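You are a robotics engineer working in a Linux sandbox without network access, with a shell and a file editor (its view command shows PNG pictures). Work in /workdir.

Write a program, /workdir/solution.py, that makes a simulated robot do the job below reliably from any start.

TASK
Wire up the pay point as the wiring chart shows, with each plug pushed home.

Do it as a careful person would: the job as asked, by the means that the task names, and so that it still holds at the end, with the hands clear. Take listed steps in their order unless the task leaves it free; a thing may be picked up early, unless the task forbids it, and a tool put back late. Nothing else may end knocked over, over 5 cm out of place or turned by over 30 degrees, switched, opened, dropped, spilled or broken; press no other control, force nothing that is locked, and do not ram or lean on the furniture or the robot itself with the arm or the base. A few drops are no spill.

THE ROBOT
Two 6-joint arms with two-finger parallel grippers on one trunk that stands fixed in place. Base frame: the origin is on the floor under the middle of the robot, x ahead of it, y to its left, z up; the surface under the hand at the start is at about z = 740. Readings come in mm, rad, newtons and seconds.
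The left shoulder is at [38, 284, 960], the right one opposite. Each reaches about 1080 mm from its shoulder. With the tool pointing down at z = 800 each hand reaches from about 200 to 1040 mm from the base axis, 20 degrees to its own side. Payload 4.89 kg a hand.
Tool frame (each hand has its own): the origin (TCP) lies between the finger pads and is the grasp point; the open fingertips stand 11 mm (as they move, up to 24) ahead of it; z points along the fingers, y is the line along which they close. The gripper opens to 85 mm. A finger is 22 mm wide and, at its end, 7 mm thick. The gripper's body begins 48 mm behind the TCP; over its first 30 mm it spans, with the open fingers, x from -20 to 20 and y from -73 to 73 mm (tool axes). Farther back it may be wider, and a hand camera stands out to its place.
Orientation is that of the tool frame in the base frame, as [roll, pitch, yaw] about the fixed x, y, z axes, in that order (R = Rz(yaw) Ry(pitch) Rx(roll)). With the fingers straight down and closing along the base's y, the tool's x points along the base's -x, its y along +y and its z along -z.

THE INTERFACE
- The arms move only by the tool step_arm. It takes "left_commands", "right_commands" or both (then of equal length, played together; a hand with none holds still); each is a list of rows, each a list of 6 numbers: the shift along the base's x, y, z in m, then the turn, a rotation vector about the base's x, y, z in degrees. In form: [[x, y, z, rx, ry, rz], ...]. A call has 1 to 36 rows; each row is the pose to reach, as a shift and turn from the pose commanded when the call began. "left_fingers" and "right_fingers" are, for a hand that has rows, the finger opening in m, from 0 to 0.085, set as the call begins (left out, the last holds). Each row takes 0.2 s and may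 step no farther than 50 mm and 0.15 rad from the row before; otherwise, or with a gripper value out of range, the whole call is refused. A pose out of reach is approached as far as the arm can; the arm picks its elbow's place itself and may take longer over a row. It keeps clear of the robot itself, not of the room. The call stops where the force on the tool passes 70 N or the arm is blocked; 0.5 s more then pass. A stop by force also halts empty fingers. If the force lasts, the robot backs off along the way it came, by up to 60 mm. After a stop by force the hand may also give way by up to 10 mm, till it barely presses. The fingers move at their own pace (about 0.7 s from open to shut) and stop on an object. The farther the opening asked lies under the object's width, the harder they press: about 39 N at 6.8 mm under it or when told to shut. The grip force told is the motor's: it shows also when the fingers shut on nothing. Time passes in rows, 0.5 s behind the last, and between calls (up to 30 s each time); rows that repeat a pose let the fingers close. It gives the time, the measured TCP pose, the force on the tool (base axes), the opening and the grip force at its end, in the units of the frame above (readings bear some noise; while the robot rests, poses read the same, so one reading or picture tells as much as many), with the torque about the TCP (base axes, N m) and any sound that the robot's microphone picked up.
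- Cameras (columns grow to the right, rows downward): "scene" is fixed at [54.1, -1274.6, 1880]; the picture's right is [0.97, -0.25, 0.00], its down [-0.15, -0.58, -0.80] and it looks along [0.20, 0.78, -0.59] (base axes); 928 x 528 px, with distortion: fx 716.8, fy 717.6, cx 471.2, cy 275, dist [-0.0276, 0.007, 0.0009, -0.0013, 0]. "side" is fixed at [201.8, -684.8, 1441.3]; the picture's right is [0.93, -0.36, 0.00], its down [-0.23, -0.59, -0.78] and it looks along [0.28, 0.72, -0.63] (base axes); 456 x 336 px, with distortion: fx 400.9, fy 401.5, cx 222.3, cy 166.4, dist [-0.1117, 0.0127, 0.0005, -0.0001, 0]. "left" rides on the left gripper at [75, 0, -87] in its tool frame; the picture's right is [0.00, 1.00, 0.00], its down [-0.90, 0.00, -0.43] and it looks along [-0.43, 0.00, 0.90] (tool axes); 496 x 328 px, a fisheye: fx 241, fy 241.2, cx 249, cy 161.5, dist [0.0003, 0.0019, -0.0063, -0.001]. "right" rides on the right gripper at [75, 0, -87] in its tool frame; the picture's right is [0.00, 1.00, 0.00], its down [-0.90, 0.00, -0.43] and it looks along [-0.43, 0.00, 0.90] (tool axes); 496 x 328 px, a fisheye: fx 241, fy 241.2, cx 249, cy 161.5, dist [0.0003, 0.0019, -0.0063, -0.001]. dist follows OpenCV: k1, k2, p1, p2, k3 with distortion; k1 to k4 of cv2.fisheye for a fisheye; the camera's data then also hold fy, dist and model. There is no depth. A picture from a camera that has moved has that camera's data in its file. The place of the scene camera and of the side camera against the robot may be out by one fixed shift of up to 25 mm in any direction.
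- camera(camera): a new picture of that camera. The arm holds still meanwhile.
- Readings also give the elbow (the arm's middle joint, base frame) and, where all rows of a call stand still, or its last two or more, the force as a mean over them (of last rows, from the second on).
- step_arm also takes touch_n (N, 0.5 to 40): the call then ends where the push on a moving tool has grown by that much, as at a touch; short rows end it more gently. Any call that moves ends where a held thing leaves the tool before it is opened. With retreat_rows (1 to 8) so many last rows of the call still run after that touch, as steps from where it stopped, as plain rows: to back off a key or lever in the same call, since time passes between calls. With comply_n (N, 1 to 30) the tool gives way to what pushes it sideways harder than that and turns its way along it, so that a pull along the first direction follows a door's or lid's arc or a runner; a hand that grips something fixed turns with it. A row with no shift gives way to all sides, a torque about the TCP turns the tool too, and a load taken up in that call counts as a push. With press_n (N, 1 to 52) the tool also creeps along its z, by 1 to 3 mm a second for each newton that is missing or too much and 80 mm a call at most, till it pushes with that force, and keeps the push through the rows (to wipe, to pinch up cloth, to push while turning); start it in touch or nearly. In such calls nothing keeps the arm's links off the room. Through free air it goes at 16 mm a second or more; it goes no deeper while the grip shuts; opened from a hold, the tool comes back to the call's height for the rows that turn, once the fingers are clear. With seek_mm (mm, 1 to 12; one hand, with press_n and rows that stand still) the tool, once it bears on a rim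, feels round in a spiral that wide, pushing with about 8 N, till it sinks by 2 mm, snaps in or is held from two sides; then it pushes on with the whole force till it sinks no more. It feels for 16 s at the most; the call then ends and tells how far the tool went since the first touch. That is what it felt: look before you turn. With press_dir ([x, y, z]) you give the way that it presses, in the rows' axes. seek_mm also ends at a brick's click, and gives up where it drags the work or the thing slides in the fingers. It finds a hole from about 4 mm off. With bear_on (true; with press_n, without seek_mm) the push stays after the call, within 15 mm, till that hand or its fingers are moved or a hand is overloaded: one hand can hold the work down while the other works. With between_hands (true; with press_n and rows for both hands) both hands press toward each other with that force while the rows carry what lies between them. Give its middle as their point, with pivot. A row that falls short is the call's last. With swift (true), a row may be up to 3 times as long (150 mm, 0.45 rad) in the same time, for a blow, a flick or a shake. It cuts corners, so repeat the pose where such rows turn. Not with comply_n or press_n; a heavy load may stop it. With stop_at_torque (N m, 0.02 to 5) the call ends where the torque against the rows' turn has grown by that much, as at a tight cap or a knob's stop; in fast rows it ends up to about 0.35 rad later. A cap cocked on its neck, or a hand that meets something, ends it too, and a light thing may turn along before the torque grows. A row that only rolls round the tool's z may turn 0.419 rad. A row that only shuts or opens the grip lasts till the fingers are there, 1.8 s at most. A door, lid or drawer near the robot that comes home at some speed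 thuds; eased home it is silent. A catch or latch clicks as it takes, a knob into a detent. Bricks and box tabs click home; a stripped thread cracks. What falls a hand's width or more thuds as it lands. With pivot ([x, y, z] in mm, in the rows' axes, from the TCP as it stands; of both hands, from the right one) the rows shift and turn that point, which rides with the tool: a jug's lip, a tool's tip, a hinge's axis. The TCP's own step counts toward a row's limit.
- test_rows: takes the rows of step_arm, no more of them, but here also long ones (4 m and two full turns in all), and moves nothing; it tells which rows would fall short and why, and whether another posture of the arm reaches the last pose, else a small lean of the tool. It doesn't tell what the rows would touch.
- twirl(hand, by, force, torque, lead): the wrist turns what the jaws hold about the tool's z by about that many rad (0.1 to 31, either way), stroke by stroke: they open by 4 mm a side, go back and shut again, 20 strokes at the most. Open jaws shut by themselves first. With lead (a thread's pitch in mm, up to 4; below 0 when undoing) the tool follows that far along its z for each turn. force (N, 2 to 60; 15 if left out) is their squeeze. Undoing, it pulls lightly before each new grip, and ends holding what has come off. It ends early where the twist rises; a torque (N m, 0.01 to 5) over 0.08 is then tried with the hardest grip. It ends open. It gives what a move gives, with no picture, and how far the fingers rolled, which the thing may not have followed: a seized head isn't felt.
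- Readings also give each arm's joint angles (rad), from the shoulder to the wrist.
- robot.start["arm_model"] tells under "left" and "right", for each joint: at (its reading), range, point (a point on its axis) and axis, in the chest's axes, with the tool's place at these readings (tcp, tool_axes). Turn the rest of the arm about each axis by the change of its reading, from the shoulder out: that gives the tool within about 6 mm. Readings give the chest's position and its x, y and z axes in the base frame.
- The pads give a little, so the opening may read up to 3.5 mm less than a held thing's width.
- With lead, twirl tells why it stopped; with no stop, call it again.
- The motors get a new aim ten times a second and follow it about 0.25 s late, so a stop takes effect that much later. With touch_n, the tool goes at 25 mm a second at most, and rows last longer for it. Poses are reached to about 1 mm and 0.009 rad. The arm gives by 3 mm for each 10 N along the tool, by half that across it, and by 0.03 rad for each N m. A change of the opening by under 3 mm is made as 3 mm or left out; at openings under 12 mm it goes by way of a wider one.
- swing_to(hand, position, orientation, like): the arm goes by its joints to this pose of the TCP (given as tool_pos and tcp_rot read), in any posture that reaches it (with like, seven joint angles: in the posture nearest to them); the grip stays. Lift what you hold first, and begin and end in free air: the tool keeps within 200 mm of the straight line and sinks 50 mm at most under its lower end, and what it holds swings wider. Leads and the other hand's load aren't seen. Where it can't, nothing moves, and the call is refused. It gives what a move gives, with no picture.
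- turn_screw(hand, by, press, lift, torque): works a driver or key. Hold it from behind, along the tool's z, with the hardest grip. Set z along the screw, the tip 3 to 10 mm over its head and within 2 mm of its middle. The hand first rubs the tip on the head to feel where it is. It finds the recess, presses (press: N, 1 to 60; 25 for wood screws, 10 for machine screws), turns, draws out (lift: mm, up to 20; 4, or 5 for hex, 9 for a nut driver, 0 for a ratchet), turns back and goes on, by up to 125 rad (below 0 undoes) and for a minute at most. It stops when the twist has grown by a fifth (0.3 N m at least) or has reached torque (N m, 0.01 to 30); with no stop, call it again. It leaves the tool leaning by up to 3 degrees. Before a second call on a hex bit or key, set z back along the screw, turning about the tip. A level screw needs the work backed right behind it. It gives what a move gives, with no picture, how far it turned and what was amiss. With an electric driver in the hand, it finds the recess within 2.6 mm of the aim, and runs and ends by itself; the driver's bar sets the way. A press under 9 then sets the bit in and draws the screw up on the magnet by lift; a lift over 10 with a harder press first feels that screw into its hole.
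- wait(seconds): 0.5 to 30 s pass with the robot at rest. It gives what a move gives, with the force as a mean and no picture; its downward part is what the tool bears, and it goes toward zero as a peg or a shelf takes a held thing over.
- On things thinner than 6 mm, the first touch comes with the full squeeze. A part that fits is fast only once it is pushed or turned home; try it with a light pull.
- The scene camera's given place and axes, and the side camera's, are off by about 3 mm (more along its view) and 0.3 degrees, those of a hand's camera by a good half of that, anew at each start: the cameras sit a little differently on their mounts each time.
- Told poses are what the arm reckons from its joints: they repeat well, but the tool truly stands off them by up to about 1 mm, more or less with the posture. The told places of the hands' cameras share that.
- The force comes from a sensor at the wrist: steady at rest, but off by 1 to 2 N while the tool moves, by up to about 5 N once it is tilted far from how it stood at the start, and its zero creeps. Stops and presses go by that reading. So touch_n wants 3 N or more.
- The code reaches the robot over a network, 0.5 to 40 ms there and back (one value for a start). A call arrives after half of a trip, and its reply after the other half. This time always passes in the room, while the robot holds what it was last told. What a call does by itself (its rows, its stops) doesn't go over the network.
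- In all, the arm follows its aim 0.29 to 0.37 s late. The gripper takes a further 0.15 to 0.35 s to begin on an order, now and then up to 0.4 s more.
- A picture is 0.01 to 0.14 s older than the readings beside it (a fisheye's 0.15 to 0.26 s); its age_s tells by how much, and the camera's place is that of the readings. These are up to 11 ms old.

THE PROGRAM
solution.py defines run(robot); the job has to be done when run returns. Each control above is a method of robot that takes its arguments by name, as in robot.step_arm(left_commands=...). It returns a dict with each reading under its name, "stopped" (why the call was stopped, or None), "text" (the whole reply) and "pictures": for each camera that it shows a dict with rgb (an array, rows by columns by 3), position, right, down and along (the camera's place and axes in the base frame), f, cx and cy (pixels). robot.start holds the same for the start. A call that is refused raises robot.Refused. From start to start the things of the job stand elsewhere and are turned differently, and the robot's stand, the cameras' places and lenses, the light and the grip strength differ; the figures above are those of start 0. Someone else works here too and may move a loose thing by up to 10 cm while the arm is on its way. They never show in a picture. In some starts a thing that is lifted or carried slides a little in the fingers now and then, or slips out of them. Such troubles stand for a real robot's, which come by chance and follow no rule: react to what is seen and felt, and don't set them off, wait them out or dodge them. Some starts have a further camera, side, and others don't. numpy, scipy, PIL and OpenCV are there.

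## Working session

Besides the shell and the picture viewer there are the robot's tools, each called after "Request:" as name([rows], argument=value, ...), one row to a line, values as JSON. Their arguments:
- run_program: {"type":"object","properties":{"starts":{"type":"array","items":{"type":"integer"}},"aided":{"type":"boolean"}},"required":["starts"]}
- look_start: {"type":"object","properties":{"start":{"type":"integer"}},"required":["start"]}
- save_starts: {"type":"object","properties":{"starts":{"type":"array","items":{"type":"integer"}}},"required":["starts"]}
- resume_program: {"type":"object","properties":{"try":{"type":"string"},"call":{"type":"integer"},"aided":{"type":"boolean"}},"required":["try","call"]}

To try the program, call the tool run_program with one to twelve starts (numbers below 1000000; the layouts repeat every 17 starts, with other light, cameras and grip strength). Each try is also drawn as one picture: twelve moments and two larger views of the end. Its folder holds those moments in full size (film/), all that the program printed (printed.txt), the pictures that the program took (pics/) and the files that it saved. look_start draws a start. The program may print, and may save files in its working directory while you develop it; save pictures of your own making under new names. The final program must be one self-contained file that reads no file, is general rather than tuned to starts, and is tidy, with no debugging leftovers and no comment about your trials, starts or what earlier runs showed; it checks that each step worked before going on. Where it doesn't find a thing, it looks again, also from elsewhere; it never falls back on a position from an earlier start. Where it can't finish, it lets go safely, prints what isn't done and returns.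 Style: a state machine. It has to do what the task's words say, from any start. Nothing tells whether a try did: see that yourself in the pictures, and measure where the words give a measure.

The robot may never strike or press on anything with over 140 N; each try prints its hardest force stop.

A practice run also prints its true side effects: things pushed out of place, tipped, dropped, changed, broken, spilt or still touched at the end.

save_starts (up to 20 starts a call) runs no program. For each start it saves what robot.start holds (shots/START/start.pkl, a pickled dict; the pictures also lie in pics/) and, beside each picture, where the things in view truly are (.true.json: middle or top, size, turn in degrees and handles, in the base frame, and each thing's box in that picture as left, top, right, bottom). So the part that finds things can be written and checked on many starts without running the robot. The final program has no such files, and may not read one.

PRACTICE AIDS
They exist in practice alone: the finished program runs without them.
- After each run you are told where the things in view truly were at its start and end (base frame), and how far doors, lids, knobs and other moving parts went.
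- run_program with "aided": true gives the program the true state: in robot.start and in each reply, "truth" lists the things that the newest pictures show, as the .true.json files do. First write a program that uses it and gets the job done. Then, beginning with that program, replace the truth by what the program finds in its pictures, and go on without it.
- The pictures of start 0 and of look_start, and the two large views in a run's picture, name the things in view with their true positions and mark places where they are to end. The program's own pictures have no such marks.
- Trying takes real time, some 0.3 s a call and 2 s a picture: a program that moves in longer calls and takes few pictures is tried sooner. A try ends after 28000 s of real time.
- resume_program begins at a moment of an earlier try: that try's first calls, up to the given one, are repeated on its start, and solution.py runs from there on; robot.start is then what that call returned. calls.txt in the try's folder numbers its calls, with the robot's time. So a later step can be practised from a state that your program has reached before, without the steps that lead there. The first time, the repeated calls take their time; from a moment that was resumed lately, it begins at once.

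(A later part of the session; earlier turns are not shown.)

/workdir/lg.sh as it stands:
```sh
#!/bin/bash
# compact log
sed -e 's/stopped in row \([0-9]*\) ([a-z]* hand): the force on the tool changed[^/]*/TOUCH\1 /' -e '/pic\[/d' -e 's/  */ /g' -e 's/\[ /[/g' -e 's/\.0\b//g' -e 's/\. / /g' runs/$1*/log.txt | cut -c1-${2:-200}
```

```bash
cd /workdir && cat src/p5.py src/dev.py
```

```text
# ---------------------------------------------------------------- room for the hand

HOVER, CARRY, LOOK, TRAVEL, HAUL = 45.0, 70.0, 85.0, 175.0, 250.0
GRIP_TILT, GRIP_DEPTH, OVER_CORDS = 12.0, 17.0, 4.3
LEAD_SPAN = 430.0


def hand_outline(opening):
    """Points on the outside of the gripper and its camera, in the tool's axes from the fingertips."""
    half = opening / 2
    sections = ((0, 11, half + 7), (6, 11, half + 13), (30, 11, half + 13), (45, 14, half + 30),
                (70, 18.5, half * 0.6 + 46), (95, 18.5, 64 + half / 5), (120, 30, 60), (200, 45, 45))
    backs, thick, wide = np.array(sections).T
    back, x, y = np.meshgrid(np.r_[0:100:6, 120, 160, 200], (-1, 0, 1), (-1, 1))
    points = np.stack([x * np.interp(back, backs, thick), y * np.interp(back, backs, wide), -back], -1)
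    return np.vstack([points.reshape(-1, 3), *itertools.product((-57, 60, 95), (-24, 24), (-104, -144))])


class Station:
    """The pay point: where it stands, which lead goes where, and the room that it leaves a hand."""

    def __init__(self, front, sockets, depth):
        self.front, self.sockets, self.depth = front, sockets, depth
        self.middle = np.mean([socket.place for socket in sockets if socket.on_hub], 0)

    def place(self, before, aside, height):
        place = self.middle - before * self.front.inward + aside * self.front.left
        return np.r_[place[:2], TABLE + height]

    def empty(self, colour=None):
        return [socket for socket in self.sockets
                if not socket.filled and colour in (None, socket.colour)]

    def filled(self, colour=None):
        return [socket for socket in self.sockets
                if socket.filled and colour in (None, socket.colour)]

    def seated_plug(self, socket):
        return Plug(socket.colour, socket.shape,
                    socket.place - self.front.inward * socket.shape.length / 2, self.front.heading)

    def seat_pose(self, socket, plug, pose):
        """Where the hand stands when the plug, taken off the table at this pose, is home."""
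        reach = (plug.along(plug.shape.length / 2) - pose.tip) @ frame(pose.heading, plug.pitch)
        tip = socket.place - self.front.inward * reach[0] - Z * reach[2]
        return Pose(tip, self.front.heading, pose.tilt - plug.pitch)

    def room(self, pose, opening):
        """The least gap between the hand and the devices, their plank and the plugs in them."""
        points = pose.tip + hand_outline(opening) @ pose.axes.T
        distance, height = self.front.distance(points), points[:, 2] - TABLE
        over_hub = np.abs((points - self.middle) @ self.front.left) < 110
        gaps = [np.maximum(distance, height - np.where(over_hub, HUB_HEIGHT, DEVICE_HEIGHT)),
                np.maximum(distance + 34, height - SIGN_HEIGHT), np.maximum(distance - 6, height - 12)]
        for socket in self.filled():
            local = np.abs((points - socket.place) @ frame(self.front.heading))
            gaps.append((local - [48, 9, 8]).max(1))
        return np.min(gaps)

    def way_is_clear(self, poses, opening):
        return all(self.room(pose, opening) > 2 for pose in steps_through(poses, 12))

    def within(self, pose, nearest, farthest=np.inf):
        """The pose, shifted to lie between these distances from the devices."""
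        distance = self.front.distance(pose.tip)
        return pose.shifted(self.front.inward * (distance - np.clip(distance, nearest, farthest)))

    def rake_pose(self, plug):
        """Where shut fingertips stand to draw a plug away from the devices; None without room."""
        pose = Pose(plug.centre + (plug.shape.width / 2 + 12) * self.front.inward, self.front.heading, 20)
        pose = self.within(pose, 18).at_height(6)
        return pose if self.way_is_clear([pose.drawn_back(HOVER), pose.drawn_back(8)], 0) else None

    def free_route(self, start, end, opening):
        """Poses that lead an empty hand to the end, over whatever lies or stands between."""
        if min(start.height, end.height) >= CARRY and self.way_is_clear([start, end], opening):
            return [end]
        for height in (LOOK, TRAVEL):
            route = [start.at_height(max(height, start.height)), end.at_height(max(height, end.height))]
            if self.way_is_clear(route, opening):
                break
        return route + [end]

    def carry_route(self, start, end):
        """Poses that lead a plug to the end, along a lane that is clear of the plugs in place."""
        route = []
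        if self.front.distance(start.tip) < 80:
            route = [start.at_height(max(start.height, 15))]
            route.append(self.within(route[0], 80))
        route.append((route or [start])[-1].at_height(max(start.height, CARRY)))
        for lane in (90, 130, 170, 210):
            ends = [self.within(replace(pose, roll=0.0), lane, self.depth - 70)
                    for pose in (route[-1], end.at_height(CARRY))]
            if self.way_is_clear(ends, FLAT.width):
                break
        return route + ends + [end]


# ---------------------------------------------------------------- loose plugs

def loose_plugs(views, station, colour):
    """The likely plugs of a lead that lie on the table, best first."""
    shape, plugs = station.empty(colour)[0].shape, []
    seated = [station.seated_plug(socket).along(-back)
              for socket in station.filled(colour) for back in (5, 32)]
    depth = station.depth + 20
    for view in views:
        for plug in spot_plugs(view, colour, shape, station.place(depth / 2, 0, 0), depth, 1240):
            sight = unit(plug.centre - view.origin)
            if station.front.distance(plug.centre) < station.depth and all(
                    np.linalg.norm(np.cross(sight, place - view.origin)) > 20 for place in seated):
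                plugs.append(plug)
    kept = []
    for plug in sorted(plugs, key=lambda plug: -plug.score):
        if not any(other.takes_up(plug.centre) for other in kept):
            kept.append(plug)
    return kept


def hidden_plugs(views, station, colour):
    """Stand-ins for plugs where a cord runs out of sight, over the table's edge or the plank."""
    shape, front, plugs = station.empty(colour)[0].shape, station.front, []
    for before, onto_table in ((station.depth - 15, front.heading), (45, front.heading + 180)):
        places = np.array([[station.place(before, aside, CORD_RADIUS) for aside in range(-600, 600)]])
        shown = [ndimage.maximum_filter(clutter([view], places, [colour]), 5) for view in views]
        labels, count = ndimage.label(np.mean(shown, 0) > 0.45)
        for number in range(1, count + 1):
            place = places[labels == number].mean(0)
            heading = cord_heading(views, colour, place, onto_table, 80)
            if heading is not None and all(np.linalg.norm(socket.place - place) > 70
                                           for socket in station.filled(colour)):
                centre = place - bearing(heading) * (shape.length / 2 + 3)
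                plugs.append(Plug(colour, shape, centre, wrap(heading + 180)))
    return plugs


def is_covered(views, plug, colours):
    """Whether another lead of these colours lies on or close beside the plug's body."""
    places = table_patch(plug.centre, 60, 60, CORD_RADIUS)
    near = np.abs((places - plug.centre) @ plug.axes)[..., :2] < [12, 16]
    others = [colour for colour in colours if colour != plug.colour]
    return clutter(views, places, others, plug)[near.all(-1)].sum() > 6


def swing_risk(station, plug, mate, socket):
    """How badly the lead's other plug may land: a cord that is unrolled swings it outward."""
    apart = mate.centre - plug.centre
    unrolled = (socket.place - plug.centre) @ bearing(plug.heading)
    swing = np.clip(unrolled - 80, 30, 150) if np.linalg.norm(apart) < 120 else 30
    before = station.front.distance(mate.centre + swing * unit(apart))
    return max(before - station.depth + 70, 0) / 12 + max(50 - before, 0) / 50


def free_places(views, station, plug, others, used, span):
    """Bare spots near the plug from which its cord misses the other plugs, the best first.

    They lie within a span of the socket that holds the lead's other end.
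    """
    places = table_patch(station.place(station.depth / 2, 0, 0), station.depth, 900, CORD_RADIUS)
    bare = ndimage.distance_transform_edt(~clutter(views, places)) * MAP_STEP
    before = station.front.distance(places)

    def away_from(place):
        return np.linalg.norm((places - place)[..., :2], axis=-1)

    cost = np.maximum(38 - bare, 0) / 5 + away_from(plug.centre) / 80
    cost += np.maximum(np.abs(places[..., 1]) - max(abs(plug.centre[1]), 170), 0) / 30
    cost += np.maximum(95 - before, 0) / 40 + 100 * ((before < 70) | (before > station.depth - 85))
    cost += sum(2.0 * (away_from(place) < 40) for place in used)
    for other in others:
        ahead, aside, _ = np.moveaxis((places - other.centre) @ frame(plug.heading), -1, 0)
        cost += 1.5 * ((ahead > 0) & (ahead < 140) & (np.abs(aside) < 28))
    for socket in station.filled():
        cost += 5 * (away_from(socket.place) < 95)
    for socket in station.filled(plug.colour):
        cost += np.maximum(away_from(socket.place) - span, 0) / 10
    for _ in range(6):
        place = places[np.unravel_index(cost.argmin(), cost.shape)]
        cost += 50 * (away_from(place) < 60)
        yield place


# ---------------------------------------------------------------- grips

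@dataclass(frozen=True, eq=False)
class Grip:
    """A way to take up a plug, by its body or its cord; a ready one also serves to plug it in."""
    pose: Pose
    opening: float
    on_body: bool = True
    over_cords: bool = False    # the fingertips stay above cords that lie on the table
    ready: bool = False
    back_out: np.ndarray = field(default_factory=lambda: np.zeros(3))
    cost: float = 0.0


def grip_sites(plug, trail):
    """Place, heading, thickness and cost of each site on the plug's body and on its cord."""
    shape, sites = plug.shape, []
    if plug.score > 0:
        sites = [(plug.along(shape.length / 2 - GRIP_DEPTH + ahead), plug.heading, shape.width,
                  abs(ahead) / 10) for ahead in (0, 3, -3, -6, 9, 15)]
    return sites + [(place, heading, 2 * CORD_RADIUS, 2 + number / 10)
                    for number, (place, heading) in enumerate(trail) if number % 2]


def obstacles(views, plug, trail):
    """The places round a plug, each at its greatest height, where the views agree on a lead.

    The plug itself and its own cord don't count.
    """
    table = table_patch(plug.centre, 380, 380, 0)
    foreign = np.ones((*table.shape[:2], len(COLOURS)), bool)
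    for place, heading in trail:
        beside = (np.abs((table - place) @ frame(heading))[..., :2] > [9, 5.5]).any(-1)
        foreign[..., COLOURS.index(plug.colour)] &= beside
    leads = [np.dstack([lead_image(view, colour, plug) for colour in COLOURS]) for view in views]
    sights = [(view.usable & ~stencil(view, plug.parts(), 1)).astype(np.uint8) for view in views]
    tops = np.zeros(table.shape[:2])
    for height in (2, 6, 11, 16, 21, 26, 31, 36, 41):
        places = table + height * Z
        shown = np.array([view.sample(places, lead) > 1 for view, lead in zip(views, leads)]) & foreign
        unseen = np.array([view.sample(places, sight) == 0 for view, sight in zip(views, sights)])
        agreed = (shown | unseen[..., None]).all(0) & (shown.sum(0) > np.digitize(height, (8, 18)))
        tops[agreed.any(-1)] = height
    return (table + tops[..., None] * Z)[tops > 0]


def room_behind(taken, place, heading, width):
    """How far shut fingers can be drawn back along the table before they meet a cord."""
    along, aside, _ = ((taken - place) @ frame(heading)).T
    in_way = np.sort(-along[(along < -5) & (np.abs(aside) < width / 2 + 10)])
    return max(in_way[3] - 12, 0) if len(in_way) > 3 else np.inf


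def best_opening(taken, place, heading, width):
    """How crowded the table is under the fingers, and the opening for which that holds."""
    along, aside, _ = np.abs((taken - place) @ frame(heading)).T
    return min((tight + np.sum((along < 12.5) & (aside < width / 2 + spare + 8)) / 5, width + 2 * spare)
               for spare, tight in ((8, 0.0), (5.5, 0.3), (3.5, 0.7)))


def hand_poses(station, place, heading, opening, leans):
    """The poses with these tilts and rolls in which the open hand has room at a place."""
    for flip, (tilt, roll) in itertools.product((0, 180), leans):
        pose = Pose(place, wrap(heading + flip), tilt, roll)
        pose = max(pose.on_table(opening), pose.drawn_back(-12), key=lambda pose: pose.height)
        if min(station.room(pose.drawn_back(by), opening) for by in (0, 20, HOVER)) > 1.5:
            yield pose


def grips_for(plug, station, views):
    """The grips for which the hand has room, those for which the fingers find bare table first."""
    trail = follow_cord(views, plug, 150)
    low = obstacles(views, plug, trail)
    low = low[station.front.distance(low) < station.depth - 8]
    high = low[low[:, 2] > TABLE + 8]
    across = low[plug.takes_up(low) & (np.abs((low - plug.centre) @ frame(plug.heading)[:, 1]) < 7)]
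    ready_tilt = GRIP_TILT + max(plug.pitch, 0)
    sure = plug.shape is not ON_EDGE and plug.score > 0.72 and plug.raised < 10 and abs(plug.pitch) < 16
    grips = []
    for place, heading, width, site_cost in grip_sites(plug, trail):
        on_body = width == plug.shape.width
        covered = np.sum((across - place) @ bearing(heading) > 0) > 5 or plug.score == 0
        wanted = covered * (30 if on_body else 50)
        free = min(room_behind(low, place, heading, width), wanted)
        back_out, hampered = -free * bearing(heading), (wanted - free) / 50
        crowding, opening = best_opening(low, place, heading, width)
        if crowding < 2:
            rolled = list(itertools.product((0, ready_tilt, 24), (6, -6, 12, -12, 17, -17)))
            for leans, spread in (([(0, 0), (ready_tilt, 0), (24, 0)], opening),
                                  (rolled if on_body else rolled[:2], min(opening, width + 11))):
                for pose in hand_poses(station, place, heading, spread, leans):
                    ready = (on_body and sure and site_cost < 0.7 and abs(pose.roll) <= 12
                             and pose.tilt == ready_tilt and abs(wrap(pose.heading - heading)) < 90)
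                    cost = site_cost + hampered + crowding + abs(pose.roll) / 12 + pose.tilt / 24
                    grips.append(Grip(pose, spread, on_body, False, ready, back_out, cost))
        if on_body:
            crowding, opening = best_opening(high, place, heading, width)
            cost = site_cost + hampered + 0.8 + (crowding if crowding < 2 else 5 + crowding / 5)
            grips += [Grip(pose, opening, True, True, False, back_out, cost)
                      for pose in hand_poses(station, place, heading, opening, [(0, 0)])]
    return sorted(grips, key=lambda grip: grip.cost + abs(grip.pose.heading) / 360)


# ======== development wrapper
import pickle as _pk, time as _t, builtins as _b, traceback as _tb
_log=open('log.txt','w'); _shots=[]; _T0=_t.time()
np.set_printoptions(suppress=True,linewidth=200,precision=1)
def L(*a): _b.print(*a,file=_log,flush=True)
def S(*a): L('>>',*a)
def I(v): return '('+','.join('%d'%round(float(x)) for x in v)+')'
def F(v): return '('+','.join('%.1f'%float(x) for x in v)+')'
def print(*a): S('PRINT',*a); _b.print(*a)
class _Spy:
    def __init__(s,r): s.r=r; s.start=r.start; s.Refused=r.Refused; s.last=r.start; s.n=0; s.state=''; s.job=None; s.truth=[]; s.tests=0; s.stage=[]
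    def camera(s,camera):
        o=s.r.camera(camera=camera); s.n+=1; p=dict(o['pictures'][camera]); j=s.job
        p.update(cam=camera,tag=s.state,n=s.n,truth=o.get('truth'),read={k:v for k,v in s.last.items() if k not in('pictures','text','truth')},lens=[h.lens for h in j.rig.hands if h.name==camera][0],
                 colour=j.plug and j.plug.colour, plug=j.plug and (j.plug.centre,j.plug.heading,j.plug.pitch,j.plug.roll), front=j.station and (j.station.front.point,j.station.front.heading,j.station.depth),
                 socks=j.station and [(k.place,k.colour,k.filled,k.on_hub) for k in j.station.sockets], taken=j.taken_at and (j.taken_at.tip,*j.taken_at.angles))
        _shots.append(p); s.truth=o.get('truth') or []; L('   #%d pic[%d]'%(s.n,len(_shots)-1),camera); return o
    def test_rows(s,**k):
        o=s.r.test_rows(**k); s.n+=1
        if 'fall short' in o['text']: s.tests+=1; L('   test:',o['text'][:200].replace('\n',' / '))
        return o
    def step_arm(s,**k):
        t=_t.time(); o=s.r.step_arm(**k); s.n+=1; s.last=o; j=s.job; s.truth=o.get('truth') or s.truth
        hs=[h for h in('left','right') if h+'_commands' in k]; h=hs[0]
        txt=' / '.join(l[:90] for l in o['text'].split('\n') if l and not l.startswith(('t:','left_','right_','chest','left joints','right joints')))
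        R=Rotation.from_euler('xyz',o[h+'_tcp_rot']).as_matrix(); tip=np.array(o[h+'_tool_pos'])+FINGERTIP*R[:,2]; e=Rotation.from_matrix(R*[-1,1,-1]).as_euler('ZXY',degrees=True)[[0,2,1]]*[1,-1,1]
        tr=[]
        if j.plug and o.get('truth') and len(hs)==1:
            tr=[(t['centre'],t['yaw'],t['tilt']) for t in o['truth'] if t['name']==j.plug.colour+' plug' and np.linalg.norm(t['centre']-tip)<(30 if j.grip and j.grip.on_body else 150)]
        L('   #%d t%.0f r%.1f'%(s.n,o['t'],_t.time()-t),'both' if len(hs)>1 else h[0],len(k[h+'_commands']),tip,e,'F',np.array(o[h+'_force']).round(),'w',o[h+'_gripper_width'],*tr,txt)
        heard=[l for l in o['text'].split('\n') if l.startswith('heard')]
        if s.state=='insert': s.stage.append('%s%s'%(k.get('touch_n') or ('seek' if 'seek_mm' in k else 'SW' if 'press_n' in k else '-'),'*' if heard else ''))
        if heard and (s.state!='insert' or heard!=['heard: snap']): S('HEARD',s.state,'#%d'%s.n,heard)
        if o['stopped'] and 'touch_n' not in k and 'seek_mm' not in k: S('STOP',s.state,'#%d'%s.n,txt[:150])
        return o
def _true(colour,near):
    T=[t for t in _spy.truth if t['name']==colour+' plug']
    return min(T,key=lambda t:np.linalg.norm(t['centre']-near)) if T else None
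def _err(p):
    mid=p.along((p.shape.nose-BOOT)/2); t=_true(p.colour,mid)
    if not t: return ''
    return 'err'+F((mid-t['centre'])@frame(p.heading))+' %.0f pitch%d'%((p.heading-t['yaw'])%180-90,t['tilt']-90)
_fit=fit_plug
def fit_plug(views,plug,free=False):
    p=_fit(views,plug,free); L('   fit',len(views),free,p.colour,p.centre,np.array([p.heading,p.pitch,p.roll]),'%.2f'%p.score,_err(p))
    if _spy.state=='inspect': _spy.stage.append('%s%.1f/%.2f'%(p.colour[0],(p.centre-plug.centre)[0],p.score))
    return p
def run(robot):
    global _spy
    _spy=_Spy(robot); job=Job(_spy); _spy.job=job
    def report(name,nxt,n0):
        p,g,h=job.plug,job.grip,job.hand
        if name=='survey' and job.station: S('station',F(job.station.middle),'%.2f'%job.station.front.heading,job.station.depth)
        if name=='find' and nxt=='examine': S('\n#%d t%.0f'%(n0,_spy.last['t']),p.colour,I([*p.centre[:2],p.heading]),'%.1f'%p.score,'->hub' if job.socket.on_hub else '->dev','views%d'%len(job.overview) if len(job.overview)>2 else '')
        if name=='examine': S('%.2f'%p.score,'EDGE' if p.shape is ON_EDGE else '','' if abs(p.raised)+abs(p.pitch)<.5 else 'RAISED'+F([p.raised,p.pitch]),_err(p) if nxt=='choose' else 'DISMISS')
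        if name=='choose': S(*([h.name[0].upper(),'ready' if g.ready else 'HIGH' if g.over_cords else 'BODY' if g.on_body else 'PINCH','d%d'%np.linalg.norm((p.along(p.shape.length/2)-g.pose.tip)[:2]),'o%d'%g.opening,I(g.pose.angles),'c%.1f'%g.cost,'back' if g.back_out.any() else ''] if nxt=='grasp' else ['NOGRIP']),'tests%d'%_spy.tests if _spy.tests else '')
        if name=='grasp': S('w%.1f'%h.opening,'z%.1f'%h.pose.height)
        if name=='carry' and nxt=='insert':
            t=_true(p.colour,h.pose.tip)
            if t:
                seat=job.station.seat_pose(job.socket,p,job.taken_at); want=job.station.seated_plug(job.socket).along((p.shape.nose-BOOT)/2)+h.pose.tip-seat.tip
                S('inhand'+F(t['centre']-want),'%d,%d'%(t['yaw']%180-90,t['tilt']-90))
        if name in('insert','inspect'): S(name[:3],' '.join(_spy.stage[2*(name=='insert'):]))
        if name=='insert' and _true(p.colour,h.pose.tip): t=_true(p.colour,h.pose.tip); S('z%d,%d'%(t['centre'][2]-782,t['tilt']-90))
        if name in('replug','rake'): S(name.upper(),job.socket.name,'w%.1f'%h.opening)
        if name=='lay_down': S('LAY',I(job.laid_at[-2][:2]),I(job.laid_at[-1][:2]),'at',I([*h.pose.tip[:2],h.pose.height,*h.pose.angles]),'w%.1f'%h.opening)
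    def wrapst(name):
        f=getattr(job,name)
        def g():
            _spy.state=name; _spy.tests=0; _spy.stage=[]; n0=_spy.n; L('==',name,'t%.0f real%.0f'%(_spy.last['t'],_t.time()-_T0)); o=None
            try: o=f(); return o
            finally:
                try: report(name,getattr(o,'state',''),n0)
                except Exception: L('report failed',_tb.format_exc()[-200:])
        g.state=name; setattr(job,name,g)
    for n in 'survey find examine rake choose grasp carry insert release lay_down recover inspect replug finish give_up'.split(): wrapst(n)
    try: job.run()
    except Exception: S(_tb.format_exc()); _b.print(_tb.format_exc()[-600:])
    finally:
        _pk.dump(_shots,open('shots.pkl','wb')); S('\nEND t%.0f real%.0f'%(_spy.last['t'],_t.time()-_T0))
```

```bash
cd /workdir && cat src/p3.py; sed -n 1,60p src/p2.py
```

```text
# ---------------------------------------------------------------- plugs and cords

BOOT = 10.0
CORD_RADIUS = 2.0
MAP_STEP = 1.5
CIRCLE = np.array([bearing(angle)[:2] for angle in range(15, 360, 30)])
COLOURS = ("blue", "red", "yellow", "white")
TINTS = {"blue": (-0.48, 0.64), "red": (0.82, 0.0), "yellow": (0.13, -1.05)}


@dataclass(frozen=True, eq=False)
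class Plug:
    colour: str
    shape: Shape
    centre: np.ndarray
    heading: float
    pitch: float = 0.0
    roll: float = 0.0
    score: float = 0.0

    @property
    def axes(self):
        return frame(self.heading, self.pitch, self.roll)

    def along(self, distance):
        return self.centre + distance * self.axes[:, 0]

    def takes_up(self, places):
        local = (places - self.centre) @ frame(self.heading)
        return (np.abs(local[..., 0] + 7) < 36) & (np.abs(local[..., 1]) < self.shape.width * 0.8)

    @property
    def raised(self):
        return self.centre[2] - TABLE - self.shape.height / 2

    def end_for_end(self):
        return replace(self, heading=wrap(self.heading + 180), pitch=-self.pitch, roll=-self.roll)

    def laid_flat(self, shape):
        centre = np.r_[self.centre[:2], TABLE + shape.height / 2]
        return Plug(self.colour, shape, centre, self.heading)

    def parts(self):
        return [self.body(), self.boot(), self.nose()]

    def ring(self, at, section):
        return self.centre + np.c_[np.full(len(section), at), section] @ self.axes.T

    def body(self):
        half = np.array([self.shape.width, self.shape.height]) / 2
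        section = (np.sign(CIRCLE) * (half - 2.5) + 2.5 * CIRCLE) if self.shape.flat else half * CIRCLE
        return np.vstack([self.ring(end * (self.shape.length / 2 - 0.6), section) for end in (1, -1)])

    def nose(self):
        end, section = self.shape.length / 2, CIRCLE * [5.2 if self.shape.flat else 3.5, 3.5]
        return np.vstack([self.ring(end, section), self.ring(end + self.shape.nose, section)])

    def boot(self):
        end = -self.shape.length / 2
        return np.vstack([self.ring(end, 4 * CIRCLE), self.ring(end - BOOT, 2.8 * CIRCLE)])


class TableView(View):
    """A view of the table before the devices, with how much of each lead's colour each pixel has."""

    def __init__(self, view, front):
        vars(self).update(vars(view))
        rows, columns = self.rgb.shape[:2]
        rays = self.ray(np.dstack(np.meshgrid(np.arange(columns), np.arange(rows))))
        reach = (TABLE - self.origin[2]) / np.minimum(rays[..., 2], -1e-3)
        distance = front.distance(self.origin + rays * reach[..., None])
        self.usable = (distance > 9) & (reach < 800) & ~self.own_gripper()
        middle = self.usable & (distance < 290) & (reach < 650)
        tint = chroma(self.rgb)
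        tint -= np.median(tint[middle] if middle.any() else tint.reshape(-1, 3), 0)
        strength = np.linalg.norm(tint[..., :2], axis=2) + 1e-6
        size = int(np.clip(self.focal[0] * 60 / (self.origin[2] - TABLE), 25, 91)) | 1
        plain = self.usable & (strength < 0.2) & (tint[..., 2] > -1.1)
        on_table = ndimage.uniform_filter(plain * 1.0, size) > 0.35 * ndimage.uniform_filter(
            self.usable * 1.0, size)
        nearest = ndimage.distance_transform_edt(~plain, return_distances=False, return_indices=True)
        levels = np.clip(tint[..., 2][tuple(nearest)] * 80 + 128, 0, 255).astype(np.uint8)
        ground = (cv2.medianBlur(levels, size) - 128.0) / 80
        self.amounts = {"white": np.clip((np.exp(tint[..., 2] - ground) - 1.12) / 0.8, 0, 3)
                        * np.clip((0.4 - strength) / 0.12, 0, 1) * on_table}
        for colour, pure in TINTS.items():
            amount = np.maximum(tint[..., :2] @ pure, 0) / np.dot(pure, pure)
            alike = amount * np.linalg.norm(pure) / strength
            self.amounts[colour] = amount * np.clip((alike - 0.78) / 0.12, 0, 1)
        self.amounts["blue"] *= on_table | (self.amounts["blue"] > 0.7)
        self.amounts = {colour: (amount * self.usable).astype(np.float32)
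                        for colour, amount in self.amounts.items()}
        self.plain = plain.astype(np.float32)
        self.cord_level = np.interp(self.origin[2] - TABLE, (200, 390), (0.45, 0.24))

    def own_gripper(self):
        """The dark parts of the picture that hang together with its lower rim."""
        light = cv2.GaussianBlur(self.rgb.max(2), (0, 0), 1)
        dark = light < 0.36 * np.percentile(light, 70)
        labels, _ = ndimage.label(dark)
        return ndimage.binary_dilation(np.isin(labels, labels[-1][dark[-1]]), iterations=2)


def table_patch(middle, depth, width, height):
    corner = np.r_[middle[0] + depth / 2, middle[1] + width / 2, TABLE + height]
    return grid(corner, -Y * MAP_STEP, -X * MAP_STEP, int(width / MAP_STEP), int(depth / MAP_STEP))


def table_depth(views, front):
    """How far the table's near edge lies before the devices."""
    places = grid(np.r_[front.point[:2], TABLE] - 150 * front.inward + 400 * front.left,
                  -4 * front.left, -2 * front.inward, 200, 200)
    bare = np.max([view.sample(places, view.plain) for view in views], 0).mean(1)
    return 150.0 + 2 * np.argmax(np.r_[bare, 0] < 0.55)


@functools.cache
def plug_kernel(shape, heading):
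    """Weights that tell a plug, with its cord behind it, from the table around it."""
    offsets = grid([39, 39, 0], -Y * MAP_STEP, -X * MAP_STEP, 53, 53)
    along, aside = offsets @ bearing(heading), np.abs(offsets @ bearing(heading + 90))
    end, side = np.abs(along) - shape.length / 2, aside - shape.width / 2
    core = (end < -1.5) & (side < -1.5)
    flanks = (end < 1) & (side > 4.5) & (side < 9)
    ends = (end > 5) & (end < 14) & (side < 3) & ((along > 0) | (aside > 6.5))
    line = (end > 3) & (end < 22) & (aside < 2.5)
    parts = ((core, 1), (flanks, -0.6), (ends, -0.5),
             (line & (along < 0), 0.5), (line & (along > 0), -0.4))
    return sum(weight * part / part.sum() for part, weight in parts).astype(np.float32)


def spot_plugs(view, colour, shape, middle, depth, width):
    """Likely plugs of one colour in a window on the table, best first."""
    places = table_patch(middle, depth, width, shape.height * 0.6)
    amount = np.minimum(view.sample(places, view.amounts[colour]), 1)
    thick = np.nonzero(cv2.GaussianBlur(amount, (0, 0), 2.5) > 0.42)
    headings = np.arange(-180, 180, 10)
    kernels = np.array([plug_kernel(shape, heading).ravel() for heading in headings])
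    windows = np.lib.stride_tricks.sliding_window_view(np.pad(amount, 26), (53, 53))[thick]
    scores = windows.reshape(-1, kernels.shape[1]) @ kernels.T
    places, best, found = places[thick], scores.max(1), []
    while best.max(initial=0) > 0.55 and len(found) < 5:
        at = best.argmax()
        plug = Plug(colour, shape, np.r_[places[at, :2], TABLE + shape.height / 2],
                    float(headings[scores[at].argmax()]), score=float(best[at]))
        found.append(plug)
        best[plug.takes_up(places)] = 0
    return found


def cover(outline, pixels):
    """How much of each pixel lies within the convex hull of the outline's points."""
    hull = outline[cv2.convexHull(outline.astype(np.float32), returnPoints=False)[:, 0]]
    sides = np.roll(hull, -1, 0) - hull
    normals = np.c_[sides[:, 1], -sides[:, 0]] / (np.linalg.norm(sides, axis=1)[:, None] + 1e-9)
    outside = (pixels @ normals.T - (hull * normals).sum(1)).max(1)
    return 0.5 - 0.5 * np.tanh(outside / 1.5)


def draw_plug(view, plug, pixels):
    body = plug.body()
    shown = cover(view.project(body), pixels)
    if plug.colour == "white" and plug.shape.flat:
        shown = 0.15 * shown + 0.85 * cover(view.project(body[body[:, 2] > np.median(body[:, 2])]), pixels)
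    return np.maximum(shown, cover(view.project(plug.boot()), pixels))


def stencil(view, parts, margin):
    """The pixels that show these convex parts, or lie within a margin in mm of them."""
    mask = np.ones(view.rgb.shape[:2], np.uint8)
    for part in parts:
        cv2.fillConvexPoly(mask, cv2.convexHull(view.project(part).round().astype(np.int32)), 0)
    scale = view.focal[0] / np.linalg.norm(parts[0][0] - view.origin)
    return cv2.distanceTransform(mask, cv2.DIST_L2, 3) <= margin * scale


def fit_plug(views, plug, free=False):
    """The pose that matches the plug's outline best; its score is the share that is matched.

    Its height and lean stay as they are unless they are set free, which takes two views.
    """
    windows = []
    for view in views:
        others = sum(view.amounts[colour] for colour in COLOURS if colour != plug.colour)
        hidden = ndimage.binary_dilation(others > 0.55, iterations=2) | ~view.usable
        if (view.origin - plug.along(plug.shape.length / 2)) @ plug.axes[:, 0] > -40:
            hidden |= stencil(view, [plug.nose()], 1)
        rows, columns = np.nonzero(stencil(view, [plug.body(), plug.boot()], 4) & ~hidden)
        if len(rows) > 50:
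            seen = view.amounts[plug.colour][rows, columns]
            seen = np.minimum(seen / max(np.percentile(seen, 70), 0.5), 1)
            windows.append((view, np.c_[columns, rows], seen))
    if not windows:
        return replace(plug, score=0.0)
    stiffness = np.array([0.4, 0.1, 0.06]) * (1 if free else 100)

    def posed(change):
        return replace(plug, centre=plug.centre + change[:3], heading=plug.heading + change[3],
                       pitch=plug.pitch + change[4], roll=plug.roll + change[5])

    def misfit(change):
        errors = [draw_plug(view, posed(change), pixels) - seen for view, pixels, seen in windows]
        return np.concatenate(errors + [stiffness * change[[2, 4, 5]]])

    fitted = posed(least_squares(misfit, np.zeros(6), x_scale=[1, 1, 1, 4, 4, 8], ftol=1e-4,
                                 max_nfev=25).x)
    drawn = np.concatenate([draw_plug(view, fitted, pixels) for view, pixels, _ in windows])
    seen = np.concatenate([seen for _, _, seen in windows])
    return replace(fitted, score=np.minimum(drawn, seen).sum() / np.maximum(drawn, seen).sum())


def measure_plug(views, guess):
    """The plug near a guess that close views show best; it lies flat unless it clearly doesn't."""
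    def off(plug, other=guess):
        return np.linalg.norm((plug.centre - other.centre)[:2])

    def fitted(plug):
        return fit_plug(views, fit_plug(views, plug, free=True), free=True)

    def merit(plug):
        behind, ahead = (len(follow_cord(views, way, 20)) for way in (plug, plug.end_for_end()))
        return plug.score + (behind - ahead) / 50

    spots, starts = [], []
    for view in views:
        spots += spot_plugs(view, guess.colour, guess.shape, guess.centre, 90, 90)
    for spot in sorted(spots, key=lambda spot: off(spot) / 50 - spot.score):
        if all(off(spot, other) > 12 or abs(wrap(spot.heading - other.heading)) > 40
               for other in starts):
            starts.append(spot)
    plug = max(map(fitted, starts[:3] or [guess]), key=lambda plug: merit(plug) - off(plug) / 250)
    if merit(plug) < 0.94:
        others = [plug.end_for_end()] + [plug.laid_flat(ON_EDGE)] * plug.shape.flat
        plug = max([plug, *map(fitted, others)], key=merit)
    level = fit_plug(views, plug.laid_flat(plug.shape))
    return level if plug.raised < 1.1 or level.score > plug.score else plug


def lead_image(view, colour, without=None):
    """Over 1 where the view shows a lead of this colour, leaving one plug out."""
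    image = view.amounts[colour] / np.float32(view.cord_level + 0.12 * (colour == "white"))
    if without and colour in (without.colour, "white"):
        image *= ~stencil(view, without.parts(), 2)
    return image


def clutter(views, places, colours=COLOURS, without=None):
    """Whether any of the views shows a lead of these colours at the places."""
    shown = np.zeros(places.shape[:-1], bool)
    for view, colour in itertools.product(views, colours):
        shown |= view.sample(places, lead_image(view, colour, without)) > 1
    return shown


def cord_heading(views, colour, place, heading, spread):
    """The way near this heading in which a cord runs on from a place, or None if none does."""
    bends = np.arange(-spread, spread + 1, 4)
    ways = np.array([bearing(heading + bend) for bend in bends])
    places = place + ways[:, None] * np.arange(3, 20)[:, None]
    seen = np.minimum([view.sample(places, view.amounts[colour]) for view in views], 1)
    best = np.argmax(seen.mean((0, 2)) - np.abs(bends) / 400)
    return heading + bends[best] if seen[:, best].max(0).mean() > 0.3 else None


def follow_cord(views, plug, length):
    """Places on the cord behind a plug, 5 mm apart, and the headings there toward the plug."""
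    place = np.r_[plug.along(-plug.shape.length / 2 - 3)[:2], TABLE + 2 * CORD_RADIUS]
    trail, heading = [], plug.heading + 180
    while len(trail) < length / 5:
        heading = cord_heading(views, plug.colour, place, heading, 24)
        if heading is None:
            break
        place = place + 5 * bearing(heading)
        trail.append((place, heading - 180))
    return trail

# ---------------------------------------------------------------- the pay point and its chart

SOCKET_HEIGHT = 42.0
HUB_HEIGHT, DEVICE_HEIGHT, SIGN_HEIGHT = 80.0, 130.0, 162.0
CHART_BEHIND, CHART_LEAN = 270.0, 27.0


@dataclass(frozen=True)
class Shape:
    """A kind of plug: its body, and the metal nose that stands out ahead of it."""
    flat: bool
    length: float
    width: float
    height: float
    nose: float


FLAT = Shape(True, 29.0, 17.0, 12.0, 7.0)
ON_EDGE = replace(FLAT, width=FLAT.height, height=FLAT.width)
ROUND = Shape(False, 30.0, 14.0, 14.0, 10.0)


@dataclass
class Front:
    """The upright plane in which the devices have their sockets."""
    point: np.ndarray
    heading: float

    @property
    def inward(self):
        return bearing(self.heading)

    @property
    def left(self):
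        return bearing(self.heading + 90)

    def distance(self, points):
        return (self.point - points) @ self.inward

    def patch(self, middle, width, height, step):
        columns, rows = 2 * round(width / 2 / step) + 1, 2 * round(height / 2 / step) + 1
        corner = middle + self.left * (columns // 2 * step) + Z * (rows // 2 * step)
        return grid(corner, -self.left * step, -Z * step, columns, rows)


@dataclass(eq=False)
class Socket:
    place: np.ndarray
    shape: Shape
    name: str = ""
    colour: str = ""
    on_hub: bool = False
    filled: bool = False


def find_front(views):
    """The devices' front, roughly, from the near edge of the wooden plank that bears them."""
    places = grid([760, 620, TABLE + 10], -2 * Y, -2 * X, 620, 230)
    edge = []
```

```bash
cd /workdir && python sq.py 020 | sed -E 's/#[0-9]+//g'; ls runs; cat sm.py sq.py rd.sh ov.py
```

```text
020_start17 wB bB b+ bR^+ wH rR^+ r+ wP wR^+ wP wP^!edge wB^!arr!NOTDONE END t635 real1247
020_start18 b+ b+ yB y+ r+ rH!shut yP y+ rP rR r+ wB w+ wP wR^+ END t747 real1425
020_start21 b+ b+ w+ w+ rP r+ rH r+ yD yB y+ yP^ yP yP y+ END t728 real1349
020_start23 bB b+ b+ y+ rP^ r+ rR^+ yP y+ w+ wP wN wD^!edge wD!edge wD!edge wN^h wN!edge wD!edge!none wN wD^!edge wD!edge wN^h wN!edge wD!edge wD!edge wD!edge!none wN wD^ wD^!edge wN^h wD!edge wD!edge!none!NOTDONE END t1019 real1613
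020_start25 r+ rR^+ bR^+3 b+ w+ w+ yH^!met yH^!met yH^!met yH^!met yN^ yP yH^!met yH^!met yH^!met yP yH!met yP yP yP^ yP^ yP^!met yP^ yP^ yR^+3 yB yR^+ END t1100 real2265
020_start26 bB b+ bB!edge bB^!edge bR^+ y+ y+ w+ wB!arr!FORCE w+ rP^ rR^+ rP!met rP!POP!REPLUG bB^!edge r+ bB^!edge bB^!edge bB^!edge bB^!edge bB^!edge bB^!edge bB^!edge bB^!edge bB^!edge bB^!edge bB^!edge bB^!edge bB^!edge bB^!edge bB^!edge bB^!edge bB^!edge bB^!edge bB^!edge bB^!edge bB^!edge bB^!edge bB^!edge bB^!edge bB^!edge bB^!edge bB^!edge bB^!edge bB^!edge bB^!edge bB^!edge!NOTDONE END t2184 real3469
020_start27 b+ b+ w+ w+ r+ rP rR^+ yP^ y+ yP^ yP^ yH^ yR^+5 END t694 real1560
020_start28 b+ b+ w+ wP w+ y+!thud yR^+!POP!REPLUG wB^ w+!none rD!none!NOTDONE END t563 real1032
020_start29 b+ b+ wP wR^+ w+ r+ r+ yP yP yH^!shut yP^ yH y+ y+ END t720 real1587
020_start30 w+ w+ y+ yP y+ bR^+ b+ rH^!met rP^ rP^ rR^+ rB rR^+ END t637 real1394
020_start31 w+ w+ yB b+ bP^ bR^+ rR^+ rP r+ yB yR^+ yH^ yH^ yR^+3!arr!NOTDONE END t783 real1605
020_start33 b+ b+ wP yH y+ y+ rR^+7 rH^ rR^+ wH!met wN wP wH wD!edge wP w+ wH w+ END t824 real1749
002_start0
003_start0
004_start0
005_start0
006_start0
007_start0
008_start0
008_start1
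008_start2
009_start10
009_start11
009_start12
009_start13
009_start14
009_start3
009_start4
009_start5
009_start6
009_start7
009_start8
009_start9
010_start15
010_start16
011_start2
012_start2
013_start0
013_start1
013_start2
014_start0
014_start12
014_start15
014_start2
014_start3
014_start5
014_start6
014_start7
015_start0
015_start10
015_start11
015_start12
015_start13
015_start14
015_start16
015_start3
015_start4
015_start6
015_start8
015_start9
016_start16
017_start16
018_start15
019_start11
020_start17
020_start18
020_start21
020_start23
020_start25
020_start26
020_start27
020_start28
020_start29
020_start30
020_start31
020_start33
import sys,glob,re
for d in sorted(glob.glob('/workdir/runs/%s*'%sys.argv[1])):
    try: t=open(d+'/log.txt').read()
    except: print(d,'no log'); continue
    out=''.join((' ' if not m.startswith('\n') else '')+m for m in re.findall(r'^>> (\n?.*(?:\n  (?:File|  [a-z]).*|\n\w+Error.*)*)',t,re.M))
    out=re.sub(' +',' ',out)
    if len(sys.argv)>2:
        out='\n'.join(l for l in out.split('\n') if re.search(r'[A-Z]{3}|seek|Error',l))
    print('##',d.split('/')[-1],out)
# one token per round
import sys,glob,re,subprocess
out=subprocess.run(['python','sm.py',sys.argv[1]],capture_output=True,text=True).stdout
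for blk in out.split('## ')[1:]:
    L=blk.split('\n'); toks=[]
    for l in L[1:]:
        m=re.match(r'#(\d+) t\d+ (\w)',l)
        if not m:
            if l.strip(): toks.append(l[:200])
            continue
        a='N' if 'NOGRIP' in l else 'D' if 'DISMISS' in l else 'P' if 'PINCH' in l else 'H' if 'HIGH' in l else 'B' if 'BODY' in l else 'R' if ' ready ' in l else ''
        if 'RAISED' in l: a+='^'
        if re.search(r' 0\.0 ->',l): a+='h'
        m2=re.search(r'ins ((?:(?:\d+|seek|WIGGLE|SW|-)\*? ?)+)',l)
        if m2: a='' if a=='R' else a; s=m2.group(1).split(); a+=('+' if len(s)==1 else '+%d'%len(s)) if '*' in m2.group(1) else '!FAIL'
        for k,v in (('finger met','!met'),('shut to','!shut'),('slipped','!slip'),('held back','!held'),('no longer','!moved'),('did not get','!arr'),('pop','!POP'),('thud','!thud'),('REPLUG','!REPLUG'),('EDGE','!edge'),('BIAS-','~-'),('BIAS1','~+'),('BIAS7','~+'),('BIAS8','~+'),('BIAS9','~+'),('FORCED','~F'),('RAKE','!RAKE'),('passed its','!FORCE'),('left the tool','!left'),('no plug was','!none'),('Error','!ERROR'),('Not done','!NOTDONE'),('refused','!refused')):
            if k in l: a+=v
        toks.append(m.group(2)+a+('' if a=='+' else '#'+m.group(1)))
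    print(L[0].split()[0],' '.join(toks))
#!/bin/bash
# calls lo..hi of a run
./lg.sh $1 400 | awk -v a=$2 -v b=$3 '/^ #[0-9]+ t/{n=substr($1,2)+0} n>=a && n<=b' | grep -vE "^ fit|^ test|^$" | sed -E 's/ t[0-9]+ r[0-9.]+//; s/stops so far[^/]*//; s/real[0-9]+//' | cut -c1-${4:-130}
# overview maps: python ov.py run:lo:hi[:every] ...
from dv import *
import sys
ims=[]
for arg in sys.argv[1:]:
    r,lo,hi,*k=arg.split(':'); SH=shots(r); ov=[s for s in SH if s['tag']=='find']; last=-99; part=[]
    for a,b in zip(ov[::2],ov[1::2]):
        first=a['n']-last>5; last=a['n']
        if not(int(lo)<=a['n']<=int(hi) and first): continue
        f=a['front'][0]; mid=np.mean([k[0] for k in a['socks'] if k[3]],0)
        P=grid([f[0]+10,mid[1]+400,TABLE+4],-Y*2.1,-X*2.1,380,170)
        A,B=mk(a,a['lens']),mk(b,b['lens'])
        im=np.where((P[...,1]>(A.origin[1]+B.origin[1])/2)[...,None],A.sample(P),B.sample(P))[...,::-1].copy()
        cv2.putText(im,'%s #%d'%(r[9:],a['n']),(4,164),0,.5,(0,255,255),1); part.append(im)
    ims+=part[::int(k[0]) if k else 1]
mont(ims[:20],'v/ov.png',4)
```

```bash
cd /workdir && python sm.py 020_start17 | tail -4 | cut -c1-600; python sm.py 020_start31 | tail -3 | cut -c1-700; grep -n "would meet\|short" runs/020_start17/log.txt | head -20 | cut -c1-330; grep -n "would meet\|short" runs/020_start31/log.txt | tail -12 | cut -c1-330
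```

```text
#241 t461 white (407,9,-60) 1.1 ->dev 0.87 err(1.1,-0.6,-0.0) 0 pitch0 L PINCH d101 o15 (-61,0,0) c3.6 back w3.2 z-0.1 LAY (406,11) (379,-48) at (337,29,2,-61,0,0) w3.2
#264 t509 white (419,6,0) 1.1 ->dev 0.75 EDGE RAISED(2.5,-2.8) err(-0.7,-0.5,0.1) -14 pitch-4 L PINCH d97 o20 (-55,0,0) c3.4 back w2.0 z-0.4 LAY (412,4) (406,-78) at (328,-50,3,-55,0,0) w2.0
#287 t557 white (376,-67,-110) 1.5 ->dev 0.86 RAISED(4.4,-18.0) err(0.2,0.2,-0.1) -2 pitch-17 R BODY d16 o33 (71,0,0) c0.0 w17.2 z0.0 LAY (375,-65) (299,348) at (301,350,3,71,0,0) w16.8 PRINT Setback: the right hand did not get where it was sent PRINT Setback: the right hand did not get where it was sent PRINT Setback: the right hand did not get where it was sent PRINT Setback: the right hand did not get where it was sent PRINT Setback: the right hand did not get where it was sent PRINT Setback: the right hand did not get where it was sent PRINT Setback: the right hand did not get where it was
END t635 real1247
#333 t582 yellow (304,-75,-140) 1.2 ->dev 0.88 RAISED(4.6,-11.2) err(-0.0,0.4,-0.4) -1 pitch-10 R HIGH d19 o30 (44,0,0) c2.1 w13.1 z4.1 LAY (303,-76) (406,-148) at (407,-143,2,80,0,0) w13.1
#357 t625 yellow (407,-149,-90) 1.2 ->dev 0.83 RAISED(6.0,-11.3) err(-0.3,-0.7,2.0) -6 pitch-16 L ready d14 o30 (-89,12,0) c0.5 tests3 w13.1 z1.8 inhand(0.9,0.4,-2.6) 1,-5 ins 30 seek 30* z1,-3 ins PRINT Setback: the left hand did not get where it was sent ins PRINT Setback: the left hand did not get where it was sent ins PRINT Setback: the left hand did not get where it was sent ins PRINT Setback: the left hand did not get where it was sent ins PRINT Setback: the left hand did not get where it was sent ins PRINT Setback: the left hand did not get where it was sent ins PRINT Setback: the left hand did not get where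 it was sent ins PRINT Setback: the left hand did not get where it was sent in
END t783 real1605
533:   test: right hand would fall short: row 25, 26, 27, 28, 29, 30, 31, 32, 33, 34 (row 25: the arm would meet the other arm; short by 7.0 mm and 0.052 rad; another posture of the arm reaches the last pose)
534:   test: right hand would fall short: row 11, 12, 13, 14, 15, 16 (row 11: the arm would meet the other arm; short by 45.0 mm and 0.0 rad; another posture of the arm reaches the last pose)
535:   test: right hand would fall short: row 28 (row 28: joint 6 at its end (1 is at the shoulder); short by 16.0 mm and 0.157 rad; another posture of the arm reaches the last pose)
883:   #479 t768 r0.8 l 19 [ 480.3 -370.4  789.9] [ 0.  26.1 -0.7] F [ 0.  2. -0.] w 25.9 ([485.0, -369.0, 783.0], -91.0, 88) left hand out of reach, approached as far as the arm can: row 1 (row 1: the arm would meet
888:   #481 t770 r0.6 l 7 [ 480.4 -370.4  789.9] [ 0.  26.1 -0.7] F [ 0.  2. -0.] w 25.9 ([485.0, -369.0, 783.0], -91.0, 88) left hand out of reach, approached as far as the arm can: row 1 (row 1: the arm would meet
891:   #482 t771 r0.8 l 19 [ 480.4 -370.4  789.9] [ 0.  26.1 -0.7] F [ 0.  2. -0.] w 25.9 ([485.0, -369.0, 783.0], -91.0, 88) left hand out of reach, approached as far as the arm can: row 1 (row 1: the arm would meet
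896:   #484 t773 r0.6 l 7 [ 480.3 -370.4  789.9] [ 0.  26.1 -0.7] F [-0.  2. -1.] w 25.9 ([485.0, -369.0, 783.0], -91.0, 88) left hand out of reach, approached as far as the arm can: row 1 (row 1: the arm would meet
899:   #485 t774 r0.8 l 19 [ 480.4 -370.4  789.9] [ 0.  26.1 -0.7] F [ 0.  1. -0.] w 25.9 ([485.0, -369.0, 783.0], -91.0, 88) left hand out of reach, approached as far as the arm can: row 1 (row 1: the arm would meet
904:   #487 t776 r0.6 l 7 [ 480.4 -370.4  789.9] [ 0.  26.1 -0.7] F [ 0.  1. -1.] w 25.9 ([485.0, -369.0, 783.0], -91.0, 88) left hand out of reach, approached as far as the arm can: row 1 (row 1: the arm would meet
907:   #488 t776 r0.8 l 19 [ 480.3 -370.4  789.9] [ 0.  26.1 -0.7] F [ 0.  2. -1.] w 25.9 ([485.0, -369.0, 783.0], -91.0, 88) left hand out of reach, approached as far as the arm can: row 1 (row 1: the arm would meet
912:   #490 t778 r0.6 l 7 [ 480.4 -370.4  789.9] [ 0.  26.1 -0.7] F [ 0.  2. -1.] w 25.9 ([485.0, -369.0, 783.0], -91.0, 88) left hand out of reach, approached as far as the arm can: row 1 (row 1: the arm would meet
915:   #491 t779 r0.8 l 19 [ 480.4 -370.4  789.9] [ 0.  26.1 -0.7] F [-0.  2. -1.] w 25.9 ([485.0, -369.0, 783.0], -91.0, 88) left hand out of reach, approached as far as the arm can: row 1 (row 1: the arm would meet
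920:   #493 t781 r0.9 l 7 [ 480.3 -370.4  789.9] [ 0.  26.1 -0.7] F [ 0.  2. -0.] w 25.9 ([485.0, -369.0, 783.0], -91.0, 88) left hand out of reach, approached as far as the arm can: row 1 (row 1: the arm would meet
923:   #494 t782 r0.8 l 19 [ 480.3 -370.4  789.9] [ 0.  26.1 -0.7] F [ 0.  2. -0.] w 25.9 ([485.0, -369.0, 783.0], -91.0, 88) left hand out of reach, approached as far as the arm can: row 1 (row 1: the arm would meet
927:   #495 t783 r1.0 l 23 [ 480.4 -370.4  789.9] [ 0.  26.1 -0.7] F [ 0.  2. -0.] w 25.9 ([485.0, -369.0, 783.0], -91.0, 88) left hand out of reach, approached as far as the arm can: row 1 (row 1: the arm would meet
```

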